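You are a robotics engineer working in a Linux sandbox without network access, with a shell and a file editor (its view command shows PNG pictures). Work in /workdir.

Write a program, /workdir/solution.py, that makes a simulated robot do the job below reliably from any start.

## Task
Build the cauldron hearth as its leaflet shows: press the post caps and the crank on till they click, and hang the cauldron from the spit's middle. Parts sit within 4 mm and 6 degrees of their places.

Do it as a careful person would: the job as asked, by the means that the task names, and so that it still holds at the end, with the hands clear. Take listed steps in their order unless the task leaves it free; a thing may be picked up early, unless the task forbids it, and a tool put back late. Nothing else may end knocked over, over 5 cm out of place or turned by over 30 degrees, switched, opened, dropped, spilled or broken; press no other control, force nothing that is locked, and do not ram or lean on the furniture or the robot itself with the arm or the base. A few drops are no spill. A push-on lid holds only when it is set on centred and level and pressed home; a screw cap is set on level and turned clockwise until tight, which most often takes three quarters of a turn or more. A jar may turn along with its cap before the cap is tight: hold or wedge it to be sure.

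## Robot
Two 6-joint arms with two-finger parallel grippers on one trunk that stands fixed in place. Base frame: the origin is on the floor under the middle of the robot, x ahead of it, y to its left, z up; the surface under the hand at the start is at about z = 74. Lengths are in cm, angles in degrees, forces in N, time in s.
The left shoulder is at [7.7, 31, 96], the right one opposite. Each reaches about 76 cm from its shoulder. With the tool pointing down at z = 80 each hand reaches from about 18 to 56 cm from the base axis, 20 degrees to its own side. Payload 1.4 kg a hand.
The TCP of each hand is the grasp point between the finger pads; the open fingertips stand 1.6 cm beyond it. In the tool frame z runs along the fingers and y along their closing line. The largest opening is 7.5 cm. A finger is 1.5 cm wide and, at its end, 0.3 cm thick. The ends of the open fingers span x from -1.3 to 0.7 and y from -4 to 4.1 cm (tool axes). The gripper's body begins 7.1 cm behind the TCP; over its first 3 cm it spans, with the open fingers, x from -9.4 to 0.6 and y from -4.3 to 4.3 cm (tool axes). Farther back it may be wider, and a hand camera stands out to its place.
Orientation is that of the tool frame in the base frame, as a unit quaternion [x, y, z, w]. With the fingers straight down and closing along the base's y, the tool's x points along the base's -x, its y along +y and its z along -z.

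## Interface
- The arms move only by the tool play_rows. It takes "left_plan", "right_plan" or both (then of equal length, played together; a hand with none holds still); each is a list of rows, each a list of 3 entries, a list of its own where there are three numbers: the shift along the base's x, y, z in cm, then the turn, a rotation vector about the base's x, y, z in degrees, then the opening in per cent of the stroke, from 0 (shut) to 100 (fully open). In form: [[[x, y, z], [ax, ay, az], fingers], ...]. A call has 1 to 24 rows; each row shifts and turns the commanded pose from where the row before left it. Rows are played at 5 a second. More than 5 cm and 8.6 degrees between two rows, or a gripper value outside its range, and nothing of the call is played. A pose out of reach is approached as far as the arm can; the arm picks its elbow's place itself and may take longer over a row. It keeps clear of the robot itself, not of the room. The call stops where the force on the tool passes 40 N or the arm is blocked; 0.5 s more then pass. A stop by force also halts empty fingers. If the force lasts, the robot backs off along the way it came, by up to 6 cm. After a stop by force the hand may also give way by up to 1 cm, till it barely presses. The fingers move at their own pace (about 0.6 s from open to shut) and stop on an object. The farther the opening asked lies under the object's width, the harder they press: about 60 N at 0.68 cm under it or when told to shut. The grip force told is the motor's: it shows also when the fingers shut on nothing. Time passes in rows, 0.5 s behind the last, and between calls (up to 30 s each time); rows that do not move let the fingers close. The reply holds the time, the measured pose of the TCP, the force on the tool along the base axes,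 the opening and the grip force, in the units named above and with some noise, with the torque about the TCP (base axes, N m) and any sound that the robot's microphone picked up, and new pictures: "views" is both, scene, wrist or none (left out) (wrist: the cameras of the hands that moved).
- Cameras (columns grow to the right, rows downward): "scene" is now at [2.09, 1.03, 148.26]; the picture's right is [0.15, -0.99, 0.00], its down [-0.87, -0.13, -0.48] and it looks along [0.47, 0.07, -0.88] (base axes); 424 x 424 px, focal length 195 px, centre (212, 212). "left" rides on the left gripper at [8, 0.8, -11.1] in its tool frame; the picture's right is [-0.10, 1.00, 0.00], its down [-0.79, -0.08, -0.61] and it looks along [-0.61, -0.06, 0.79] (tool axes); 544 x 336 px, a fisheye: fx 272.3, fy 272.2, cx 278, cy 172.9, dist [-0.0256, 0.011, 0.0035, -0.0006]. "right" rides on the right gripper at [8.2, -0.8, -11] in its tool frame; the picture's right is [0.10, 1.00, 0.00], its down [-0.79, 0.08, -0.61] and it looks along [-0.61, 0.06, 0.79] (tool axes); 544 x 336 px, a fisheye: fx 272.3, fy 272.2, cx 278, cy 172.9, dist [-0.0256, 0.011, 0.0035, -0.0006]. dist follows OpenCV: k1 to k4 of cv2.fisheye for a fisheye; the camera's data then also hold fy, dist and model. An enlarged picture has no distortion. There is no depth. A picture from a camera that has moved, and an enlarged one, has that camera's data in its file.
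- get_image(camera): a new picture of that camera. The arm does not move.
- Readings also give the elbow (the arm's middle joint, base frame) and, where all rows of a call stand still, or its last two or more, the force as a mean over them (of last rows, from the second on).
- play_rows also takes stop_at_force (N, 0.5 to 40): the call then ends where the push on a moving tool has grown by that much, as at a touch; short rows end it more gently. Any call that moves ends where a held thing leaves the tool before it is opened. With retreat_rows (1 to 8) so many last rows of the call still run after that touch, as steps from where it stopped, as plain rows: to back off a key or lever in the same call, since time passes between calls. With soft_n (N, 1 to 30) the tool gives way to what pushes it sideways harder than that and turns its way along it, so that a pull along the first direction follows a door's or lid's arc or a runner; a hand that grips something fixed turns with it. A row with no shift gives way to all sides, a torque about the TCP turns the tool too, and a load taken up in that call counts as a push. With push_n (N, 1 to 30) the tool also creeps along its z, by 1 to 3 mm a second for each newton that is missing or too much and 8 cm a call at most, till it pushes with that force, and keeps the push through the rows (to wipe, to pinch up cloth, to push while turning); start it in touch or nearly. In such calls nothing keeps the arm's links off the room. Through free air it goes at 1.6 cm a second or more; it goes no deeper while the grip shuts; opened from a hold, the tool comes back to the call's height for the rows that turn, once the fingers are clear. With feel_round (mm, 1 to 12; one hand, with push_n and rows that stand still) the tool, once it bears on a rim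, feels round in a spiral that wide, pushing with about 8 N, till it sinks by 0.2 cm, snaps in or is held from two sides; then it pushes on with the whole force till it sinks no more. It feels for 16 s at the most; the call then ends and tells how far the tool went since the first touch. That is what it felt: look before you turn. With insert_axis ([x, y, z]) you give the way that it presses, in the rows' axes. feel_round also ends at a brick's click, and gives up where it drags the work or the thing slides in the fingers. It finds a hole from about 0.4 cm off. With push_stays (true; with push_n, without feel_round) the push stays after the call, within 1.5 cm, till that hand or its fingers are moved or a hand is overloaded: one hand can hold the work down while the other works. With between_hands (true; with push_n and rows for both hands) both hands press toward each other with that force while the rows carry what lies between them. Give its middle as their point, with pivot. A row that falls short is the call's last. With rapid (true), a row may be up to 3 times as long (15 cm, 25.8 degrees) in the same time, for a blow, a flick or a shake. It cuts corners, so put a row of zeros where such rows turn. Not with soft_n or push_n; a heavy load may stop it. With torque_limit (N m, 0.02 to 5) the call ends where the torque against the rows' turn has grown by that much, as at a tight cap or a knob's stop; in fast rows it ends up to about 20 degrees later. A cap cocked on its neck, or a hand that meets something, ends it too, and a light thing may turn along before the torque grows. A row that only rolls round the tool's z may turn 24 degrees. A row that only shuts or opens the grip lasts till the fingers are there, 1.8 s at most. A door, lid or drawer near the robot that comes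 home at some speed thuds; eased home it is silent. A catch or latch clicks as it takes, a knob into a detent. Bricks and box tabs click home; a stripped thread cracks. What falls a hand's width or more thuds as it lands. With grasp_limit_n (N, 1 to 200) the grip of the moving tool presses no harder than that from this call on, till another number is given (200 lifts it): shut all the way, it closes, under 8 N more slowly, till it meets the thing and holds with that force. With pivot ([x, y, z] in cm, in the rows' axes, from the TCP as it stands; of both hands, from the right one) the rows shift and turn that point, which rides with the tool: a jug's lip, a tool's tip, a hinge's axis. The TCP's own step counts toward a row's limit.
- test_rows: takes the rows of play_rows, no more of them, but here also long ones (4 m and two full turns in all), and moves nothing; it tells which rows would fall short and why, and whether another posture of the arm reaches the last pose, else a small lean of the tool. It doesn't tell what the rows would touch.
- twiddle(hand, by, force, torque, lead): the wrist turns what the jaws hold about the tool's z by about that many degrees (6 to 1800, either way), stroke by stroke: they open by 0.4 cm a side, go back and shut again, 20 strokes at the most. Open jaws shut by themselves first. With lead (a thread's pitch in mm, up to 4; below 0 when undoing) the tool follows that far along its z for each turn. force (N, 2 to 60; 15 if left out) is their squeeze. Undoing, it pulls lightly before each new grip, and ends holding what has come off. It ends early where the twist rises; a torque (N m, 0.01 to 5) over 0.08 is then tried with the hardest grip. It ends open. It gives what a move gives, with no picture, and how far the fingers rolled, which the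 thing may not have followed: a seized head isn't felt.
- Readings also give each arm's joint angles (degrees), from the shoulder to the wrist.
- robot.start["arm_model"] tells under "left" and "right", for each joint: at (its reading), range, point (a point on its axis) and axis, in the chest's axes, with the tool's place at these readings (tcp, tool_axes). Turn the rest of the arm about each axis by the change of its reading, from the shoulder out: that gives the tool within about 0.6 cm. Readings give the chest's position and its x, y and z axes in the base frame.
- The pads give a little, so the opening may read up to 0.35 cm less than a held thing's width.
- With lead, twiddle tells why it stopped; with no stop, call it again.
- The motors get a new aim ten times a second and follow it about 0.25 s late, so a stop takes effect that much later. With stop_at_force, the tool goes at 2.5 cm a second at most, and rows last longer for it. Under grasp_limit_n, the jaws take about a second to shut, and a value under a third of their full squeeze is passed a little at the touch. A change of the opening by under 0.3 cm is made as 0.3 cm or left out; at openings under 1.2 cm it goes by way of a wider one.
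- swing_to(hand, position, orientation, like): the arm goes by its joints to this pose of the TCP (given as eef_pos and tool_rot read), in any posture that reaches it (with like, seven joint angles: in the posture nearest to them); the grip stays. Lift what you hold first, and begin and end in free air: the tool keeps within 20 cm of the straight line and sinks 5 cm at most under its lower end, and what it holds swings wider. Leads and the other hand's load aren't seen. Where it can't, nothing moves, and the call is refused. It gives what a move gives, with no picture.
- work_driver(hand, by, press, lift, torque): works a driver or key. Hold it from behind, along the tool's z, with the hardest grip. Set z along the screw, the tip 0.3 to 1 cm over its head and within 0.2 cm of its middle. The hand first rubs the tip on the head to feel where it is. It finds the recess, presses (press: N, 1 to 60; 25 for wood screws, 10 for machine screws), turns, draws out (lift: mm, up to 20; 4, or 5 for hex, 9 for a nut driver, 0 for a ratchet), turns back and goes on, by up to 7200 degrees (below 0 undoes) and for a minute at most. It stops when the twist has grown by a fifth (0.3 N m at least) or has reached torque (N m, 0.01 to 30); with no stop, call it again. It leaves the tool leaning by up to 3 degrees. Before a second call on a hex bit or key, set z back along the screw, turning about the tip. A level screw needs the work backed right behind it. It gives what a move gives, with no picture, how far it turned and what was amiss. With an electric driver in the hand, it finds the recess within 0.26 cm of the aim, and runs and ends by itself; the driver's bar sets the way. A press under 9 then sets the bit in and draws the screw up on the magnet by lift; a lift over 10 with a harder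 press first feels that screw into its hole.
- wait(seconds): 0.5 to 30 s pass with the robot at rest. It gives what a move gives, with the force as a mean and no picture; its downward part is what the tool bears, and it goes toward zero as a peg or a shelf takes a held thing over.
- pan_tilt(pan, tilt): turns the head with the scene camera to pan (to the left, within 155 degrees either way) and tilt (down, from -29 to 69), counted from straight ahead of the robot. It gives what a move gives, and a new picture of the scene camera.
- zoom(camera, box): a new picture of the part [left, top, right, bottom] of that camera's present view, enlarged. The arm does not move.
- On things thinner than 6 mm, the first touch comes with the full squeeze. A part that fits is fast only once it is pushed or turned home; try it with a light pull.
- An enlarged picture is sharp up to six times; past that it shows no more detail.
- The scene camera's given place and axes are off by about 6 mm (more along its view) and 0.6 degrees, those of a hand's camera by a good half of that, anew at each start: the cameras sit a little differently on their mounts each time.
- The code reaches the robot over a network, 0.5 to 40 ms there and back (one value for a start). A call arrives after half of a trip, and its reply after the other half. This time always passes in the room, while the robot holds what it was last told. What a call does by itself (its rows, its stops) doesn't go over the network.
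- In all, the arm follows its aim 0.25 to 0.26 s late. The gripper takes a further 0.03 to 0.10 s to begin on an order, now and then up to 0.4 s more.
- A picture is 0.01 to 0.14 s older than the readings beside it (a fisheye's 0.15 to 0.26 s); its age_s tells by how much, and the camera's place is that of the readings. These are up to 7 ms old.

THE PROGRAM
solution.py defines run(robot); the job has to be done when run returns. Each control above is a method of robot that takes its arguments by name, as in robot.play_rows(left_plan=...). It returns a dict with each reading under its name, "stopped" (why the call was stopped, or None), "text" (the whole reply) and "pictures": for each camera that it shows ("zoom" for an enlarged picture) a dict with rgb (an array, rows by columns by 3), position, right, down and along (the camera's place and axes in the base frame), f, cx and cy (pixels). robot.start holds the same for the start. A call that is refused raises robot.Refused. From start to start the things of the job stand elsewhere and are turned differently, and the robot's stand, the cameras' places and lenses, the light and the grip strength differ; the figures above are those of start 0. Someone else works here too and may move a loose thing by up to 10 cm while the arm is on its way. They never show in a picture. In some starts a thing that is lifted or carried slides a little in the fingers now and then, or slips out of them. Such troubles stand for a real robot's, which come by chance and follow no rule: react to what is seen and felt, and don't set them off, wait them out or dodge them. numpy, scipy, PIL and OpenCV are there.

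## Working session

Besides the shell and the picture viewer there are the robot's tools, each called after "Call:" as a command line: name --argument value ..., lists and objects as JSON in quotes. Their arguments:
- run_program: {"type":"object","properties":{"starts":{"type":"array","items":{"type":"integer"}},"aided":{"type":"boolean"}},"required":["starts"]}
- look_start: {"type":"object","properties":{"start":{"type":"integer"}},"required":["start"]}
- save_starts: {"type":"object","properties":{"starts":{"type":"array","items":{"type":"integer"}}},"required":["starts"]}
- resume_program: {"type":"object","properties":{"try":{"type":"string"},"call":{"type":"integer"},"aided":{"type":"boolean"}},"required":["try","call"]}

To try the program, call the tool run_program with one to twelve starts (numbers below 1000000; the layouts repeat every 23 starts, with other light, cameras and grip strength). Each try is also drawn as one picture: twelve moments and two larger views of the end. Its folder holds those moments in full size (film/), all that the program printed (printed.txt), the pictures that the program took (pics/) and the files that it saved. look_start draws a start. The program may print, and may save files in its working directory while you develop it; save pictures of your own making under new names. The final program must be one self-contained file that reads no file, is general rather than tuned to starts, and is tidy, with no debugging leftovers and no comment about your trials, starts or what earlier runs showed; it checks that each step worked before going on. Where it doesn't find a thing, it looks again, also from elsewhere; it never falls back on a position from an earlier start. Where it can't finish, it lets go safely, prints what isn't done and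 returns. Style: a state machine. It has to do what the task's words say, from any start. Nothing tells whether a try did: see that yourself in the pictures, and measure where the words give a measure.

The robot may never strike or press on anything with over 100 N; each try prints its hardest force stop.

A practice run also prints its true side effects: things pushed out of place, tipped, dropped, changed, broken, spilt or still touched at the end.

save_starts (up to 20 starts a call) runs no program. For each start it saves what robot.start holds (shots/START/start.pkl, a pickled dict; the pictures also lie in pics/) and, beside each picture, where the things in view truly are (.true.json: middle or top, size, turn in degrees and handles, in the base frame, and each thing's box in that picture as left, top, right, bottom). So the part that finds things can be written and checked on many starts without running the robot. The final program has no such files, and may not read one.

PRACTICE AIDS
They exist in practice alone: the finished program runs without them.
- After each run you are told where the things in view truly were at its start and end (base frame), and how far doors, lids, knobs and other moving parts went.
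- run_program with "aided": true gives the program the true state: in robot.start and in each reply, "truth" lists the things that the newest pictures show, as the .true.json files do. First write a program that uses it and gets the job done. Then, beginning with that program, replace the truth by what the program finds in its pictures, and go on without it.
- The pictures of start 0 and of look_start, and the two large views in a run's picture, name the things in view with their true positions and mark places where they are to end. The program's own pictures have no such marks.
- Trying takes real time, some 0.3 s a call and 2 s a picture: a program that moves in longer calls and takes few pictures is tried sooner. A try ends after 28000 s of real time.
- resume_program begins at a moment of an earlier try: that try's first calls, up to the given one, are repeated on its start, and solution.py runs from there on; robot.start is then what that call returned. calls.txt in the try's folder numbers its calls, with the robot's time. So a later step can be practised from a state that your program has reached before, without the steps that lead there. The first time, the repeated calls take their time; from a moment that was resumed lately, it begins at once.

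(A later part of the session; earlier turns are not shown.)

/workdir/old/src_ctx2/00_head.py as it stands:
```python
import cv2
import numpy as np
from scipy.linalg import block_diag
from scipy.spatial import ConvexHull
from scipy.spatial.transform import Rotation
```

```bash
cd /workdir; cat src/00_head.py src/10_geometry.py src/30_kit.py
```

```text
from functools import cached_property
from itertools import chain

import cv2
import numpy as np
from scipy.linalg import block_diag
from scipy.sparse.csgraph import dijkstra
from scipy.spatial import ConvexHull, cKDTree
from scipy.spatial.transform import Rotation

# ---------------------------------------------------------------- geometry

EX, EY, EZ = np.eye(3)


def unit(v):
    v = np.asarray(v, float)
    return v / np.maximum(np.linalg.norm(v, axis=-1, keepdims=True), 1e-12)


def turn(axis, degrees):
    return cv2.Rodrigues(unit(axis) * np.radians(degrees))[0]


def rotvec(R):
    return Rotation.from_matrix(R).as_rotvec()


def turn_onto(a, b):
    """The shortest rotation that takes direction a to direction b."""
    a, b = unit(a), unit(b)
    axis = np.cross(a, b)
    if np.linalg.norm(axis) < 1e-9:
        axis = np.cross(a, EX if abs(a[0]) < 0.9 else EY)
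    return turn(axis, angle(a, b))


def angle(a, b):
    return float(np.degrees(np.arccos(np.clip(unit(a) @ unit(b), -1, 1))))


def pose(R=np.eye(3), p=(0, 0, 0)):
    """One pose, or a stack of them."""
    T = np.zeros((np.shape(R)[:-2] or np.shape(p)[:-1]) + (4, 4))
    T[..., :3, :3], T[..., :3, 3], T[..., 3, 3] = R, p, 1
    return T


def shift(*p):
    return pose(p=np.ravel(p))


def inverse(T):
    R = T[..., :3, :3].swapaxes(-1, -2)
    return pose(R, -(R @ T[..., :3, 3:])[..., 0])


def carry(T, points):
    """Points moved by one pose, or by each of a stack."""
    turned = np.asarray(points, float) @ T[..., :3, :3].swapaxes(-1, -2)
    return turned + (T[..., None, :3, 3] if np.ndim(points) > 1 else T[..., :3, 3])


def twist(A, B):
    """Shift (cm) and turn (radians) that take pose B to pose A, in the outer axes."""
    return np.r_[A[:3, 3] - B[:3, 3], rotvec(A[:3, :3] @ B[:3, :3].T)]


def nudge(T, x):
    return pose(cv2.Rodrigues(np.array(x[3:], float))[0] @ T[:3, :3], T[:3, 3] + x[:3])


def gap(A, B):
    """Distance (cm) and angle (degrees) between two poses."""
    x = twist(A, B)
    return float(np.linalg.norm(x[:3])), float(np.degrees(np.linalg.norm(x[3:])))


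def spread(cm, degrees, axes=None):
    """Covariance of a pose; either figure may be given for each of the three axes."""
    sigma = np.r_[np.broadcast_to(cm, 3), np.radians(np.broadcast_to(degrees, 3))]
    M = np.kron(np.eye(2), np.eye(3) if axes is None else axes)
    return (M * sigma ** 2) @ M.T


def about(covariance, lever):
    """Covariance of a pose that lies so far from the point about which it may turn."""
    M = np.eye(6)
    M[:3, 3:] = np.cross(np.eye(3), lever).T
    return M @ covariance @ M.T


class Solid:
    """A convex piece of a shape."""

    def __init__(self, points, colour):
        hull = ConvexHull(points)
        self.colour = colour
        self.points = hull.points[hull.vertices]
        _, first, face = np.unique(np.round(hull.equations, 3) + 0.0, axis=0,
                                   return_index=True, return_inverse=True)
        face = face.ravel()
        self.planes = hull.equations[first]
        self.centre = (self.points.min(0) + self.points.max(0)) / 2
        self.radius = np.linalg.norm(self.points - self.centre, axis=1).max()
        edges = []
        for f, neighbours in enumerate(hull.neighbors):
            for k, g in enumerate(neighbours):
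                if f < g and face[f] != face[g]:
                    a, b = hull.points[np.delete(hull.simplices[f], k)]
                    edges += pieces(a, b, hull.equations[f, :3], hull.equations[g, :3])
        self.edges = np.array(edges)
        self.triangles, self.normals = hull.points[hull.simplices], hull.equations[:, :3]


def pieces(a, b, n0, n1):
    """An edge with its two face normals, cut into lengths of 3 cm at most."""
    ends = np.linspace(a, b, int(np.linalg.norm(np.subtract(b, a)) / 3) + 2)
    return [np.array([p, q, n0, n1], float) for p, q in zip(ends, ends[1:])]


def circle(radius, z=0.0, n=24, centre=(0, 0), phase=0.0):
    a = np.radians(phase) + np.arange(n) * 2 * np.pi / n
    return np.c_[centre[0] + radius * np.cos(a), centre[1] + radius * np.sin(a), np.full(n, z)]


def rectangle(x, y, z, centre=(0, 0)):
    return np.array([[centre[0] + i * x / 2, centre[1] + j * y / 2, z]
                     for i, j in ((1, 1), (-1, 1), (-1, -1), (1, -1))])


def directions(n):
    """Unit vectors spread evenly over the sphere."""
    k = np.arange(n) + 0.5
    z, a = 1 - 2 * k / n, k * np.pi * (3 - 5 ** 0.5)
    return np.c_[np.sqrt(1 - z * z) * np.cos(a), np.sqrt(1 - z * z) * np.sin(a), z]


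def box(x, y, z, colour, T=None):
    """A block between the given limits on each axis."""
    corners = [[i, j, k] for i in x for j in y for k in z]
    return Solid(carry(pose() if T is None else T, corners), colour)


def prism(outline, z, colour, T=None):
    """A convex outline in the xy plane, drawn out between two heights."""
    return Solid(carry(pose() if T is None else T, [[*p[:2], k] for p in outline for k in z]), colour)


def band(inner, outer, z, colour, n):
    """A flat ring in n pieces."""
    a, b = circle(inner, 0, n), circle(outer, 0, n)
    return [prism([a[i - 1], b[i - 1], a[i], b[i]], z, colour) for i in range(n)]


def lathe(profile, colour, T=None, n=24):
    """A body of revolution about z, from (radius, z) pairs."""
    points = np.vstack([circle(r, z, n) if r else [[0, 0, z]] for r, z in profile])
    return Solid(carry(pose() if T is None else T, points), colour)


def ball(radius, height, centre, colour, n=16):
    a = np.linspace(0, np.pi, n // 2 + 1)
    profile = [(round(radius * np.sin(t), 9), height * np.cos(t)) for t in a]
    return lathe(profile, colour, shift(centre), n)


def rod(a, b, radius, colour, n=16):
    d = np.subtract(b, a)
    return lathe([(radius, 0), (radius, np.linalg.norm(d))], colour, pose(turn_onto(EZ, d), a), n)


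OUTLINE, RIM, JOINT = range(3)


def mark(points, normal=EZ, kind=RIM, closed=True):
    """Lines on a face: the rim of a hole (listed anticlockwise) or a dark joint."""
    points = list(points)
    ends = zip(points, points[1:] + points[:1] if closed else points[1:])
    return [(e, kind) for a, b in ends for e in pieces(a, b, normal, normal)]


class Shape:
    """Convex pieces and the lines drawn on them."""

    def __init__(self, solids, marks=()):
        self.solids = solids
        self.points = np.vstack([s.points for s in solids])
        self.centre = (self.points.min(0) + self.points.max(0)) / 2
        self.radius = np.linalg.norm(self.points - self.centre, axis=1).max()
        edges = np.concatenate([s.edges for s in solids])
        middle, n0, n1 = edges[:, :2].mean(1), edges[:, 2], edges[:, 3]
        bare = np.minimum(self.distance(middle + 0.03 * n0 - 0.01 * n1, 0.1),
                          self.distance(middle + 0.03 * n1 - 0.01 * n0, 0.1)) > 0
        self.edges = np.concatenate([edges[bare]] + [e[None] for e, _ in marks])
        self.kind = np.array([OUTLINE] * bare.sum() + [k for _, k in marks])
        self.sharp = (self.edges[:, 2] * self.edges[:, 3]).sum(1) < 0.6

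    def surface(self, spacing):
        """Points about evenly spread over the outside, their normals, colours and the area of each."""
        triangles = np.concatenate([s.triangles for s in self.solids])
        normals = np.concatenate([s.normals for s in self.solids])
        colours = np.array([s.colour for s in self.solids for _ in s.normals])
        sides = triangles[:, 1:] - triangles[:, :1]
        total = np.cumsum(np.linalg.norm(np.cross(sides[:, 0], sides[:, 1]), axis=1) / 2)
        k = np.searchsorted(total, np.arange(0.5, total[-1] / spacing ** 2 - 0.5) * spacing ** 2)
        u = np.outer(np.arange(len(k)), (0.7548777, 0.5698403)) % 1
        u = np.where(u.sum(1, keepdims=True) > 1, 1 - u, u)
        points = triangles[k, 0] + (u[:, :, None] * sides[k]).sum(1)
        bare = self.distance(points + 0.02 * normals[k], 0.1) > 0
        return points[bare], normals[k][bare], colours[k][bare], spacing ** 2

    @cached_property
    def dots(self):
        """Points that stand for the shape in tests of clearance."""
        points, _, _, area = self.surface(0.5)
        return self.surface(max(0.25, np.sqrt(len(points) * area / 3000)))[0]

    def blocks(self, eye, points, margin=0.0):
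        """Which sight lines from eye to the points (in the shape's frame) pass through it."""
        length = np.linalg.norm(points - eye, axis=1)
        rays = (points - eye) / length[:, None]
        length = length - 0.04 - 2 * margin
        hit = np.zeros(len(points), bool)
        for s in self.solids:
            to = s.centre - eye
            along = rays @ to
            reach = s.radius + margin
            near = np.flatnonzero(~hit & (to @ to - along ** 2 < reach ** 2) & (along - reach < length))
            if len(near):
                height = s.planes[:, :3] @ eye + s.planes[:, 3] - margin + 0.01
                slope = rays[near] @ s.planes[:, :3].T
                t = -height / np.where(np.abs(slope) < 1e-9, 1e-9, slope)
                enter = np.where(slope < 0, t, 0).max(1)
                leave = np.where(slope >= 0, t, np.inf).min(1)
                hit[near] = enter < np.minimum(leave, length[near])
        return hit

    def distance(self, points, limit=2.0):
        """About how far each point (in the shape's frame) lies outside it, up to a limit."""
        best = np.full(len(points), limit)
        close = np.flatnonzero(((points - self.centre) ** 2).sum(1) < (self.radius + limit) ** 2)
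        for s in self.solids if len(close) else ():
            near = close[((points[close] - s.centre) ** 2).sum(1) < (s.radius + limit) ** 2]
            if len(near):
                d = (points[near] @ s.planes[:, :3].T + s.planes[:, 3]).max(1)
                best[near] = np.minimum(best[near], d)
        return best


class Frame:
    """A pose, perhaps riding on another one, with the shape that sits there."""

    def __init__(self, T, parent=None, shape=None, margin=0.0):
        self.local, self.parent, self.shape, self.margin = T, parent, shape, margin

    @property
    def T(self):
        return self.local if self.parent is None else self.parent.T @ self.local

    @T.setter
    def T(self, T):
        self.local = T if self.parent is None else inverse(self.parent.T) @ T

    def attach(self, parent):
        T = self.T
        self.parent = parent
        self.T = T

    def rides_on(self, other):
        return self is other or (self.parent is not None and self.parent.rides_on(other))


# ---------------------------------------------------------------- the kit

# Heights below the slab's top, and the lower edge of the forks above it.
BOARD_Z, TABLE_Z, HOLE_DEPTH, RECESS_DEPTH = -2.2, -3.1, 1.6, 0.6
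POST_LENGTH, FORK_DEPTH, CAP_DEPTH = 16.2, 2.0, 0.92
SPIT_HEIGHT, HOOK_HEIGHT = 13.0, 9.32
RECESS, TOADSTOOL_HOLE, PUMPKIN_HOLE = (2.8, 0.0), (-4.8, -3.0), (-4.4, -9.0)
SOCKETS, WOODPILE = ((2.8, 7.5), (2.8, -7.5)), (-4.4, 6.55)
BOARD_EDGES, TABLE_FRONT = ((-18, 12), (-33, 33)), -23.3
BOW = [(-0.78 * np.cos(a), 0, 9.12 + 0.78 * np.sin(a)) for a in np.radians(np.arange(0, 161, 20))]
ALONG_Y = turn(EX, -90)
# How far along the pads a part may be held, and the drawback of each.
PADS = ((0.4, 0.0), (0.9, 0.4), (1.25, 2.0))


def slab_shape():
    marks = mark(circle(1.88, 0, 12, RECESS))
    for hole in (TOADSTOOL_HOLE, PUMPKIN_HOLE):
        marks += mark(circle(0.54, 0, 12, hole))
    for socket in SOCKETS:
        marks += mark(rectangle(2.06, 1.26, 0, socket))
    holes = [(RECESS, 2.1), (TOADSTOOL_HOLE, 0.8), (PUMPKIN_HOLE, 0.8)] + [(s, 1.4) for s in SOCKETS]
    joints = [((x, y, 0), (x, y + 1, 0)) for x in (4.44, 2.22, 0, -2.22, -6.58) for y in np.arange(-11.5, 11)]
    rows = (7.5, 6.6, 4.4, 2.2, 0, -2.2, -4.4, -6.6, -7.5)
    for i, (far, near) in enumerate(zip(rows, rows[1:])):
        joints += [((far - 0.2, y, 0), (near + 0.2, y, 0)) for y in np.arange(-9 - 1.5 * (i % 2), 11, 3)]
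    for joint in joints:
        if all(np.hypot(p[0] - x, p[1] - y) > r for p in joint for (x, y), r in holes):
            marks += mark(joint, kind=JOINT, closed=False)
    pins = [rod((x, y, 0), (x, y, 2.4), 0.2, "black", 8) for x in (-2.78, -6.02) for y in (8.25, 4.85)]
    return Shape([box((-7.5, 7.5), (-12, 12), (BOARD_Z, 0), "slab")] + pins, marks)


def holder_shapes():
    """The stands and cradles on the board, and the brackets round the slab."""
    blocks = [(7.8, 30, 3.2, 2.4, 1.5), (7.8, 24.2, 2.4, 3.2, 1.5), (7, -18.4, 4.7, 1.9, 1.0),
              (7, -23.9, 6.2, 1.9, 1.0), (-13.3, -17.5, 2.1, 2.1, 1.2), (-12.8, -24, 2.1, 2.1, 1.2),
              (0.4, -30, 1.0, 2.0, 1.7), (-6.6, -30, 1.0, 2.0, 1.7)]
    blocks += [(7 * i, 11.5 * j, 2.4, 2.4, 1.0) for i in (1, -1) for j in (1, -1)]
    return [Shape([prism(rectangle(a, b, 0, (x, y)), (BOARD_Z, BOARD_Z + h), "holder")]) for x, y, a, b, h in blocks]


def bevelled(x, y, z, bevel, colour, centre=(0, 0)):
    """A block whose upper edges are chamfered."""
    layers = [(x, y, z[0]), (x, y, z[1] - bevel), (x - 2 * bevel, y - 2 * bevel, z[1])]
    return Solid(np.vstack([rectangle(*layer, centre) for layer in layers]), colour)


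def flame_shape():
    return Shape([lathe([(1.7, 0), (1.785, 0.085), (1.785, 1.83), (1.635, 1.98)], "white", n=32),
                  lathe([(0.28, 1.98), (0.47, 2.53), (0.28, 3.3), (0, 3.8)], "orange", n=12)])


def ring_shape():
    profile = [(0.68, 0), (1, 0.41), (1, 1.03), (0.54, 1.34)]
    stone = np.vstack([circle(r, z, 12) for r, z in profile]) * (0.5, 0.625, 1.026) + (2.43, 0, 0)
    return Shape([Solid(stone @ R.T, "grey") for R in spins(30)] + band(1.92, 2.56, (0, 0.64), "grey", 24))


def log_shape():
    return Shape([lathe([(0.6, -2.7), (0.7, -2.6), (0.7, 2.6), (0.6, 2.7)], "bark")])


def toadstool_shape():
    return Shape([lathe([(0.5, 0), (0.5, 3.54)], "white"),
                  lathe([(1.36, 3.54), (1.36, 3.89), (1.08, 4.52), (0.5, 4.91), (0, 5.0)], "red")])


def pumpkin_shape():
    body = [(0.73, 1.65), (1.49, 2.0), (1.67, 2.64), (1.67, 3.25), (1.34, 3.87), (0.84, 4.02)]
    return Shape([lathe([(0.5, 0), (0.5, 1.65)], "holder"), lathe(body, "orange"),
                  lathe([(0.19, 4.0), (0.19, 4.7)], "black", n=8)])


def post_shape():
    fork = (POST_LENGTH - FORK_DEPTH, POST_LENGTH)
    prongs = [bevelled(0.55, 1.2, fork, 0.13, "wood", (x, 0)) for x in (0.725, -0.725)]
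    return Shape([box((-1, 1), (-0.6, 0.6), (0, fork[0]), "wood")] + prongs)


def cap_shape():
    return Shape([bevelled(2.8, 2.0, (0, 1.34), 0.19, "brass"), ball(0.44, 0.44, (0, 0, 1.8), "brass")])


def spit_shape():
    """z runs from the middle toward the knob."""
    collars = [(6.4, 0.61, 0.37, 0.27), (-6.4, 0.61, 0.37, 0.27), (0.7, 0.68, 0.32, 0.12),
               (-0.7, 0.68, 0.32, 0.12), (-8.57, 0.62, 0.26, 0.12)]
    solids = [lathe([(0.28, -11.6), (0.4, -11.45), (0.4, 8.8)], "steel", n=16),
              lathe([(0.4, 8.8), (0.8, 9.12), (0.8, 10.31), (0.5, 10.62)], "steel")]
    return Shape(solids + [lathe([(0.4, z - foot), (r, z - top), (r, z + top), (0.4, z + foot)], "steel", n=16)
                           for z, r, foot, top in collars])


def gear_shape(tip, teeth, colour):
    """The hub and the toothed rim; the spokes are left out."""
    faces, root, window = (-0.39, 0.39), tip - 0.25, tip - 0.73
    tooth = [(root - 0.03, -0.18), (root - 0.03, 0.18), (tip, -0.075), (tip, 0.075)]
    solids = [lathe([(0.75, z) for z in faces], colour, n=20)] + band(window, root, faces, colour, teeth)
    solids += [prism(tooth, faces, colour, pose(turn(EZ, 360 * (i + 0.5) / teeth))) for i in range(teeth)]
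    return Shape(solids, [m for z in faces for m in mark(circle(0.44, z, 16), np.sign(z) * EZ)])


def crank_shape():
    """z leaves the socket's mouth, x runs along the arm."""
    handle = [(0.63, -4.03), (0.8, -3.86), (0.8, -1.71), (0.63, -1.61)]
    return Shape([lathe([(0.8, -1.61), (0.8, 0)], "black"), box((0, 2.92), (-0.46, 0.46), (-1.61, -1.11), "black"),
                  lathe(handle, "red", shift(2.82, 0, 0))], mark(circle(0.43, 0, 16)))


def cauldron_shape():
    """The bail spans y, the hook opens toward x."""
    half = [(0, 2.61, 4.27), (0, 2.28, 5.53), (0, 1.36, 6.5)]
    bail = half + [(0, 0, 6.89)] + [(x, -y, z) for x, y, z in half[::-1]]
    hook = [(0, 0, 6.89), (-0.78, 0, 7.92)] + BOW[::2] + [(0.89, 0, 8.77)]
    wires = [rod(a, b, 0.18, "black", 8) for line in (bail, hook) for a, b in zip(line, line[1:])]
    return Shape([lathe([(1.79, 0), (2.66, 1.1), (2.81, 2.11), (2.65, 3.03), (2.17, 3.94)], "black"),
                  lathe([(2.17, 3.94), (2.48, 4.25), (2.48, 4.45)], "black"),
                  lathe([(2.0, 4.4), (2.0, 4.46)], "brew")] + wires)


def spins(step, axis=EZ):
    return [turn(axis, a) for a in np.arange(0, 360, step)]


class Kind:
    """One sort of part.

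    keys are the colours to look for; twins are the turns that leave it looking the same; rests are the
    directions that point up when it lies still; pinches are (point, closing line, width, drawback);
    phases are the turns about z that only its finer features tell apart."""

    def __init__(self, name, shape, keys, twins, rests, pinches, phases=()):
        self.name, self.shape, self.keys, self.phases = name, shape, keys.split(), phases
        self.twins = np.array(twins)
        self.round = len(twins) > 2
        self.rests = unit(rests)
        self.ups = np.concatenate([self.rests @ R.T for R in self.twins])
        self.stands = self.rests[0, 2] > 0.9 and self.twins[:, 2, 2].min() > 0
        self.skin = Skin(shape)
        self.height = np.ptp(shape.points @ self.rests.T, axis=0).max()
        self.pinches = pinches

    @cached_property
    def grips(self):
        return self.grips_at(self.pinches)

    def grips_at(self, pinches):
        rolls = pose(np.array(spins(10, EY)))
        grips = [(pose(turn_onto(EY, line), point) @ roll @ shift(0, 0, -pad), width, drawback + shallow)
                 for point, line, width, drawback in pinches for pad, shallow in PADS for roll in rolls]
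        return Grips(self, *map(np.array, zip(*grips))).workable()

    def way_up(self, R):
        """Which of the rests each of these turns is nearest to."""
        return (R[:, 2] @ self.ups.T).argmax(1) % len(self.rests)

    def nearest(self, T, like):
        """The twin of pose T that is turned most like another pose."""
        R = T[:3, :3] @ self.twins
        R = R[(R * like[:3, :3]).sum((1, 2)).argmax()]
        return pose(turn_onto(like[:3, 2], R[:, 2]) @ like[:3, :3] if self.round else R, T[:3, 3])

    def apart(self, A, B):
        """How far (cm) two poses differ, once twins are allowed for."""
        marks = self.shape.centre + self.shape.radius / 2 * np.vstack([np.eye(3), -np.eye(3)])
        return float(np.linalg.norm(carry(self.nearest(B, A), marks) - carry(A, marks), axis=1).max())


def make_kinds():
    whirl, half_turns, alone = spins(15), spins(180), [np.eye(3)]
    both_ways = whirl + [turn(EX, 180) @ R for R in whirl]
    sides = [EX, -EX, EY, -EY]

    def across(z, width, drawback=0.0, lines=(EY,), x=0.0):
        return [((x, 0, z), line, width, drawback) for line in lines]

    def gear(name, radius, teeth, colour):
        return Kind(name, gear_shape(radius + 0.08, teeth, colour), colour, both_ways, [EZ, EY],
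                    across(0, 2 * radius) + across(0.4, 2 * radius, 0.5), np.arange(1, 4) * 90 / teeth)

    all_round = [R @ EY for R in spins(30)]
    kinds = [
        Kind("flame", flame_shape(), "white", whirl, [EZ, EX, (1, 0, -0.97)],
             across(1.2, 3.55) + across(1.5, 3.55, 0.5)),
        Kind("ring", ring_shape(), "grey", whirl, [EZ, -EZ], across(0.7, 5.75) + across(0.95, 5.75, 0.5), (8, 15, 22)),
        Kind("log", log_shape(), "bark", both_ways, [EX], across(0, 5.4, 0, [EZ]) + across(0, 1.4)),
        Kind("toadstool", toadstool_shape(), "red", whirl, [EZ, (1, 0, 0.24)],
             across(3.72, 2.72) + across(2.6, 1.0, 1.5)),
        Kind("pumpkin", pumpkin_shape(), "orange", whirl, [EZ, (1, 0, 0.5), EX, (1, 0, -1.3)],
             across(2.95, 3.3) + across(0.7, 1.0, 2)),
        Kind("post", post_shape(), "wood", half_turns, sides,
             [p for z in np.arange(4, 14.1, 2) for p in across(z, 1.2, z / 3 - 1) + across(z, 2.0, z / 3 - 1, [EX])]),
        Kind("spit", spit_shape(), "steel", whirl, [(1, 0, -0.01)],
             [p for z in (-3.6, -2.2, 2.2, 3.6) for p in across(z, 0.8, abs(z - 1.5) / 4)]),
        Kind("cap", cap_shape(), "brass", half_turns,
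             [EZ] + sides + [(0, 1, -0.68), (0, -1, -0.68), (1, 0, -1.05), (-1, 0, -1.05)],
             across(0.7, 2.8, 0, [EX]) + across(0.7, 2.0) + across(1.0, 2.0, 0.5)),
        gear("big gear", 2.5, 28, "brass"),
        gear("little gear", 1.72, 20, "copper"),
        Kind("crank", crank_shape(), "red", alone, [EY, -EY, (0.7, 0, 1), (0.4, 0, -1)],
             across(-0.55, 1.6, 0, all_round) + across(-2.8, 1.6, 1, all_round, 2.82)),
        Kind("cauldron", cauldron_shape(), "brew black", alone,
             [EZ, (1, 0, -0.3), (-1, 0, -0.3), (0, 1, -0.36), (0, -1, -0.36)],
             across(2.1, 5.62, 0, all_round) + across(4.35, 4.96, 1, all_round)
             + [(p, line, 0.36, 0) for p in BOW[1:4] for line in (EY, -EY)], range(20, 360, 20))]
    return {kind.name: kind for kind in kinds}
```

```bash
cd /workdir; cat src/55_grips.py src/68_plan.py src/50_space.py src/45_hand.py
```

```text
# ---------------------------------------------------------------- choosing grips

# How much wider than a part the fingers stand to take it and to let it go.
TAKE_SLACK, LEAVE_SLACK = 1.4, 0.7
PASSING_COST = 10.0


class Grips:
    """Ways to hold a part: for each the tool's pose in the part's frame, once for every twin of the part."""

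    def __init__(self, kind, poses, widths, drawbacks):
        self.kind, self.widths, self.drawbacks = kind, widths, drawbacks
        self.poses = pose(kind.twins) @ poses[:, None]
        self.tree = cKDTree(kind.shape.dots)
        self.stand_offs = np.full(len(poses), 3.0)
        near = np.arange(len(poses))
        while len(near):
            T = poses[near] @ pose(p=np.outer(self.stand_offs[near], -EZ))
            near = near[np.minimum(self.room(T, widths[near] + TAKE_SLACK), self.room(T, widths[near] / 2)) < 1.2]
            self.stand_offs[near] += 1.5

    def room(self, T, opening):
        return clearance(self.tree, hand_centres(T, opening), BALLS[:, 3], 1.3)

    def workable(self):
        """Those in which the hand meets the part with its pads only, and can be drawn off it."""
        keep = np.flatnonzero(self.stand_offs < 11)
        for back in (0, 0.7, 1.5, 3, 5):
            keep = keep[self.room(self.poses[keep, 0] @ shift(0, 0, -back), self.widths[keep] + 0.5) > 0.15]
        return Grips(self.kind, self.poses[keep, 0], self.widths[keep], self.drawbacks[keep])

    def costs(self, space, course, slack, watch=None):
        """What speaks against each grip on a part that rests at the first pose of a course and is carried along it.

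        watch is a point that the camera should see well, the way that the part goes there, and the part's pose."""
        count = self.poses.shape[1]
        poses = self.poses.reshape(-1, 4, 4)
        widths, stand_offs = np.repeat(self.widths, count), np.repeat(self.stand_offs, count)
        stages = [(course[0], 0, slack, 0.05), (course[0], 1, slack, 0.7), (course[0], 0.5, slack, 0.2),
                  (course[0], 0.2, slack, 0.1)] + [(T, 0, 0, 0.05) for T in course[1:]]
        cost, live = np.zeros(len(poses)), np.arange(len(poses))
        for T, back, extra, need in stages:
            hands = T @ poses[live] @ pose(p=np.outer(back * stand_offs[live], -EZ))
            cost[live] = np.maximum(cost[live], space.cost(hands, widths[live] + extra, need))
            live = live[np.isfinite(cost[live])]
        if watch is not None and len(live):
            point, way, T = watch
            cameras = T @ poses[live] @ space.arm.calibration.mount
            x, y, z = carry(inverse(cameras), point).T
            slant = np.degrees(np.arccos(unit(point - cameras[:, :3, 3]) @ way))
            cost[live] += np.minimum(((slant - 52) / 20) ** 2, 4) + np.linalg.norm([x, y, z], axis=0) / 8
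            cost[live] += 6 * ((np.abs(y) > 0.52 * z) | (np.abs(x) > z))
            cost[live] += 3 * space.screened(cameras[:, :3, 3], point, 3.0)
        return cost.reshape(-1, count)

    def hand(self, k, twin=0):
        """Points on the hand that has this grip, in the part's frame."""
        return ball_dots(hand_centres(self.poses[k, twin][None], self.widths[k] + LEAVE_SLACK)[0], BALLS[:, 3])


def sample(costs, n):
    """Up to n of the choices with a finite cost: all of the cheapest, ever fewer of the dearer ones."""
    order = np.argsort(costs)[:np.isfinite(costs).sum()]
    return order[np.unique(np.geomspace(1, len(order), n).astype(int)) - 1] if len(order) else order


class Handover:
    """The best way to pass a part from one hand to the other in the air; its cost is infinite if there is none.

    Each side comes as an arm, its grips, and what each of them costs before or after the passing."""

    def __init__(self, giver, gives, give_costs, taker, takes, take_costs):
        self.cost, self.giver, self.taker, self.takes = np.inf, giver, taker, takes
        rng, pairs = giver.world.rng, []
        best_gives, best_takes = sample(give_costs, 60), sample(take_costs, 60)
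        if not len(best_gives) or not len(best_takes):
            return
        twins = np.arange(0, takes.poses.shape[1], 1 + takes.kind.round)
        b, twin = (m.ravel() for m in np.meshgrid(best_takes, twins))
        for a in best_gives:
            tree, room = cKDTree(gives.hand(a)), np.full(len(b), 1.2)
            away = gives.poses[a, 0, :3, 2]
            for back, gone, slack in ((0, 0, TAKE_SLACK), (0, 0, 0), (1.5, 0, TAKE_SLACK), (4, 0, TAKE_SLACK),
                                      (0, 1.5, 0), (0, 4, 0)):
                live = room > 0.3
                T = shift(gone * away) @ takes.poses[b[live], twin[live]] @ shift(0, 0, -back)
                centres = hand_centres(T, takes.widths[b[live]] + slack)
                room[live] = np.minimum(room[live], clearance(tree, centres, BALLS[:, 3], 1.2))
            cost = give_costs[a] + take_costs[b] + 10 * np.exp(-np.abs(room) / 0.4)
            pairs += [(cost[i], a, b[i], twin[i]) for i in np.flatnonzero(room > 0.3)]
        spaces = [Space(arm, alone=True) for arm in (giver, taker)]
        offers = pose(np.array([aim(giver.side * rng.uniform(-130, 30), rng.uniform(-10, 100), rng.uniform(-70, 70))
                                for _ in range(2500)]), rng.uniform((28, -12, 88), (44, 12, 106), (2500, 3)))
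        offer_costs = spaces[0].cost(offers, STROKE, 3.0) + spaces[0].cost(offers @ shift(0, 0, -6), STROKE, 2.0)
        offers, offer_costs = offers[np.isfinite(offer_costs)], offer_costs[np.isfinite(offer_costs)]
        for cost, a, k, twin in sorted(pairs)[:400]:
            if cost + 1 > self.cost:
                break
            parts = offers @ inverse(gives.poses[a, 0])
            grasps = parts @ takes.poses[k, twin]
            ease = offer_costs + 4 * np.exp(-leeway(taker.chain.inverse(grasps)) / 7)
            ease += 2 * (1 - parts[:, 2, 2]) * takes.kind.stands
            for i in np.argsort(ease)[:4]:
                if ease[i] < 8 and cost + ease[i] < self.cost:
                    ease[i] += self.crowding(spaces[1], offers[i], grasps[i], parts[i], takes.stand_offs[k])
                    if cost + ease[i] < self.cost:
                        self.cost, self.give, self.offer, self.take = cost + ease[i], a, offers[i], (k, twin)

    def crowding(self, space, offer, grasp, part, stand_off):
        """What speaks against the taker's pose, given the table and the giver's arm."""
        shape = self.takes.kind.shape
        hands = np.array([grasp, grasp @ shift(0, 0, -stand_off - 1)])
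        cost = space.cost(hands, STROKE, 2.5, carry(inverse(grasp) @ part, shape.dots[::20])).max()
        if np.isinf(cost):
            return cost
        (ours, sizes), (theirs, _) = (arm_balls(arm.chain, arm.calibration.posture(T[None]))
                                      for arm, T in ((self.taker, grasp), (self.giver, offer)))
        for links, other_links, T in ((ours, theirs, offer), (theirs, ours, grasp)):
            tree = cKDTree(ball_dots(np.r_[other_links[0], hand_centres(T[None], STROKE)[0]], np.r_[sizes, BALLS[:, 3]]))
            cost += np.inf if clearance(tree, links, sizes, 3.0)[0] < 2.5 else 0
        return cost


def plan_pick(arms, part, seat, barred, lenient):
    """The arm, the grip and its twin with which a part is best taken to its seat; None if there are none.

    barred are the hand poses, in the part's frame, that have been tried in vain."""
    grips, lift = part.kind.grips, [shift(0, 0, h) @ part.T for h in (0, 1.5, 3)]
    picks, places, best = {}, {}, (np.inf, None)
    for arm in arms:
        space = Space(arm, [part], alone=True, lenient=lenient)
        picks[arm] = grips.costs(space, lift, TAKE_SLACK) + grips.drawbacks[:, None]
        for T in barred:
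            picks[arm] += 4 * (np.abs(part.T @ grips.poses - T).max((2, 3)) < 0.6)
        places[arm] = seat.costs(grips, space)[0]
        total = picks[arm].min(1) + places[arm]
        best = min(best, (total.min(), (arm, total.argmin())), key=lambda b: b[0])
    for arm in arms:
        if picks[arm].min() + places[arm.other].min() + PASSING_COST < best[0]:
            passing = Handover(arm, grips, picks[arm].min(1), arm.other, grips, places[arm.other] + grips.drawbacks)
            if passing.cost + PASSING_COST < best[0]:
                best = (passing.cost + PASSING_COST, (arm, passing.give))
    if best[1] is None:
        return None
    arm, k = best[1]
    return arm, k, picks[arm][k].argmin()


# ---------------------------------------------------------------- keeping clear

# The robot's base and chest, each as the x and z that it reaches to.
BODY, SHOULDER_RADIUS = ((16.5, 86.0), (7.0, 100.0)), 7.0
SPHERE = directions(20)


def ball_dots(centres, radii):
    return (centres[:, None] + radii[:, None, None] * SPHERE).reshape(-1, 3)


def off_body(chain, q, opening):
    """How far the robot, by its own readings, has the hand and the wrist from its body in a stack of postures."""
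    links, sizes = arm_balls(chain, q)
    x, y, z = np.moveaxis(np.concatenate([hand_centres(chain.forward(q), opening), links[:, :-3]], 1), -1, 0)
    body = np.linalg.norm([x - chain.foot[0], y - chain.foot[1], np.maximum(z - chain.foot[2], 0)], axis=0) - SHOULDER_RADIUS
    for front, top in BODY:
        body = np.minimum(body, np.hypot(np.maximum(x - front, 0), np.maximum(z - top, 0)))
    return (body - np.r_[BALLS[:, 3], sizes[:-3]]).min(1)


def clearance(tree, centres, radii, limit):
    """How far the nearest ball of each row keeps from the tree's points, up to a limit."""
    room = np.full(len(centres), limit, float)
    for group in (radii < 0.8, radii >= 0.8):
        if group.any() and len(centres):
            distance = tree.query(centres[:, group], distance_upper_bound=limit + radii[group].max())[0]
            room = np.minimum(room, (distance - radii[group]).min(1))
    return room


class Space:
    """The room that the table, the things on it, the robot's body and the other arm leave to one arm.

    A plan keeps a reserve of room and reach, which a lenient space gives up."""

    def __init__(self, arm, but=(), alone=False, floor=0.0, lenient=False):
        self.arm, self.world, self.floor, self.lenient = arm, arm.world, floor, lenient
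        dots = [carry(b.T, b.shape.dots) for b in arm.world.things() if b not in but and b is not arm.held]
        self.tree = cKDTree(np.vstack(dots if alone else dots + [arm.other.dots()]))

    def room(self, T, q, opening, limit, load=None):
        """Clearance of the hand, the forearm and a load (points in the tool frame) in a stack of postures."""
        links, sizes = arm_balls(self.arm.chain, q)
        centres, radii = np.concatenate([hand_centres(T, opening), links], 1), np.r_[BALLS[:, 3], sizes]
        if load is not None:
            centres, radii = np.concatenate([centres, carry(T, load)], 1), np.r_[radii, np.full(len(load), 0.1)]
        room = (centres[..., 2] - self.world.level(centres) - radii).min(1) - self.floor
        live = room > -0.4
        room[live] = np.minimum(room[live], clearance(self.tree, centres[live], radii, limit))
        return np.minimum(room, limit)

    def cost(self, T, opening, need, load=None):
        """What speaks against each of a stack of hand poses; infinite if out of reach or tighter than need."""
        q = self.arm.calibration.posture(T)
        spare = leeway(q)
        least_spare, least_room, least_off = (0.5, -0.25, 0.1) if self.lenient else (4, 0, 0.6)
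        live = spare > least_spare
        opening = np.broadcast_to(opening, len(T))
        live[live] = off_body(self.arm.chain, q[live], opening[live]) > least_off
        room = self.room(T[live], q[live], opening[live], need + 1.2, load) - need
        cost = np.full(len(T), np.inf)
        cost[live] = 4 * np.exp(-np.maximum(room, 0) / 0.3) + 4 * np.exp(-spare[live] / 7)
        cost[live] += np.where(room < least_room, np.inf, 0)
        return cost

    def screened(self, eyes, point, skip):
        """Whether something stands in the line from each eye to a point, its last few centimetres aside."""
        to = eyes - point
        steps = np.linspace(skip, np.linalg.norm(to, axis=1), 16).T
        return clearance(self.tree, point + unit(to)[:, None] * steps[..., None], np.zeros(16), 0.9) < 0.8

    def route(self, goal, margin):
        """Postures, one for each row, that lead from the present one to the goal; None if there are none."""
        arm, calibration, rng = self.arm, self.arm.calibration, self.world.rng
        load, opening = arm.load(), arm.width
        ends = np.array([arm.q, goal])
        places = calibration.truth(ends)
        tight = self.room(places, ends, opening, margin, load)
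        least_off = min(off_body(arm.chain, ends, opening).min() - 0.1, 0.5)

        def spare(q):
            T = calibration.truth(q)
            away = np.linalg.norm(T[:, None, :3, 3] - places[:, :3, 3], axis=2)
            room = self.room(T, q, opening, margin + 1.5, load)
            need = np.minimum((tight - 0.1 - 0.2 * np.abs(tight) + 0.15 * away).min(1), margin)
            return np.minimum(room - need, off_body(arm.chain, q, opening) - least_off), room, T

        def leg(a, b):
            return np.linspace(a, b, int(np.abs(b - a).max() / 1.2) + 3)

        nodes = ends
        if spare(leg(*ends))[0].min() < 0:
            T = calibration.truth(np.linspace(*ends, 5))
            moves = [(back, up, pull) for back in (0, 3, 7) for up in (0, 4, 9, 16, 23) for pull in (0, 8)]
            vias = [shift(-pull, 0, up) @ U @ shift(0, 0, -back) for U in T for back, up, pull in moves]
            vias += [nudge(vias[i], rng.normal(0, (5, 5, 4, 0.4, 0.4, 0.4))) for i in rng.integers(len(vias), size=60)]
            q = calibration.posture(np.array(vias))
            q = q[leeway(q) > 1]
            q = q[np.abs(q[:, None] - ends).max(2).min(1) > 1]
            nodes = np.vstack([ends, q[spare(q)[0] > 0.2]])
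        marks = np.c_[nodes / 4, calibration.truth(nodes)[:, :3, 3]]
        length, tried = np.linalg.norm(marks[:, None] - marks, axis=2) + 2, set()
        while len(tried) < 500:
            before = dijkstra(length, indices=1, return_predecessors=True)[1]
            if before[0] < 0:
                return None
            path = [0]
            while path[-1] != 1:
                path.append(before[path[-1]])
            for a, b in zip(path, path[1:]):
                if (a, b) not in tried:
                    tried.add((a, b))
                    if spare(leg(nodes[a], nodes[b]))[0].min() < 0:
                        length[a, b] = length[b, a] = 0
                        length[[a, b]] *= 1.02
                        length[:, [a, b]] *= 1.02
                        break
            else:
                return np.vstack([self.pace(q, *spare(q)[1:]) for q in map(leg, nodes[path], nodes[path[1:]])])
        return None

    @staticmethod
    def pace(q, room, T):
        """Thin a straight leg out to rows, the shorter the less room there is; it ends with a row at rest."""
        shifts = np.linalg.norm(np.diff(T[:, :3, 3], axis=0), axis=1)
        turns = np.degrees(Rotation.from_matrix(T[1:, :3, :3] @ T[:-1, :3, :3].swapaxes(1, 2)).magnitude())
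        turns = np.maximum(turns, np.abs(np.diff(q, axis=0)).max(1))
        time = np.r_[0, np.cumsum(np.maximum(shifts, turns / 2) / np.clip(room[1:], 1.0, 3.2))]
        at = np.interp(np.linspace(0, time[-1], int(time[-1]) + 2), time, np.linspace(0, 1, len(q)))
        return q[0] + np.outer(np.r_[at[1:], 1], q[-1] - q[0])


# ---------------------------------------------------------------- the shape of the hand

STROKE = 7.5
# Sections of a finger in the tool frame: z, the x of its slanted back, its thickness.
FINGER = np.array([(1.6, -0.5, 0.3), (-0.9, -3.0, 0.7), (-3.1, -5.2, 1.7), (-4.7, -7.5, 2.5), (-5.3, -9.6, 2.6),
                   (-6.4, -9.6, 2.6)])
FINGER_FRONT = 0.65


def finger_shape(side):
    rows = [[(x, side * y, z) for x in (FINGER_FRONT, back) for y in (0, thick)] for z, back, thick in FINGER]
    return Shape([Solid(np.array(a + b), "black") for a, b in zip(rows, rows[1:])])


def palm_shape():
    return Shape([box((-9.4, 0.9), (-4.4, 4.4), (-8.8, -6.4), "black"),
                  rod((-4.4, 0, -8.8), (-4.4, 0, -19), 3.2, "black", 8), rod((0, 0, -10), (7, 0, -13), 1.0, "black", 6)])


def hand_balls():
    """Balls that fill the shut hand: x, y, z, radius, and the share of the opening by which each moves."""
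    balls, z = [], FINGER[0, 0] - 0.15
    while z > FINGER[-1, 0]:
        back, thick = (np.interp(-z, -FINGER[:, 0], FINGER[:, k]) for k in (1, 2))
        r = thick / 2
        pitch = max(0.4, 1.3 * r)
        balls += [(x, side * r, z, r, side / 2) for side in (1, -1)
                  for x in np.linspace(back + r, FINGER_FRONT - r, int((FINGER_FRONT - back) / pitch) + 1)]
        z -= pitch
    balls += [(x, y, -7.6, 1.6, 0) for x in np.linspace(-8.4, -0.4, 5) for y in np.linspace(-3.4, 3.4, 4)]
    balls += [(-4.4, 0, z, 3.3, 0) for z in (-10.5, -13, -15.5)] + [(-8.3, 0, -10, 2.2, 0)]
    balls += [(8.6, y, -11.9, 2.0, 0) for y in (-0.8, 0.8)] + [(x, 0, -10 - x / 3, 1.6, 0) for x in (1, 3.5, 6)]
    return np.array(balls)


BALLS = hand_balls()
PIECES = finger_shape(1), finger_shape(-1), palm_shape()


def hand_centres(T, opening):
    """Where the hand's balls lie in a stack of poses, each with its own opening."""
    return carry(T, BALLS[:, :3]) + (BALLS[:, 4] * np.reshape(opening, (-1, 1)))[..., None] * T[:, None, :3, 1]


def arm_balls(chain, q):
    """Centres and radii of balls that cover the wrist and the forearm in a stack of postures."""
    points, axes, _ = chain.links(q)
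    elbow, knuckle, wrist = points[:, 2], points[:, 3], points[:, 4]
    centres = [wrist + k * axes[:, 4] for k in (-7, -3.5, 0, 3.5, 7)]
    centres += [(wrist + knuckle) / 2] + [knuckle + t * (elbow - knuckle) for t in (0, 0.2, 0.4, 0.6)]
    return np.stack(centres, 1), np.array([3.8] * 5 + [5.5] * 5)
```

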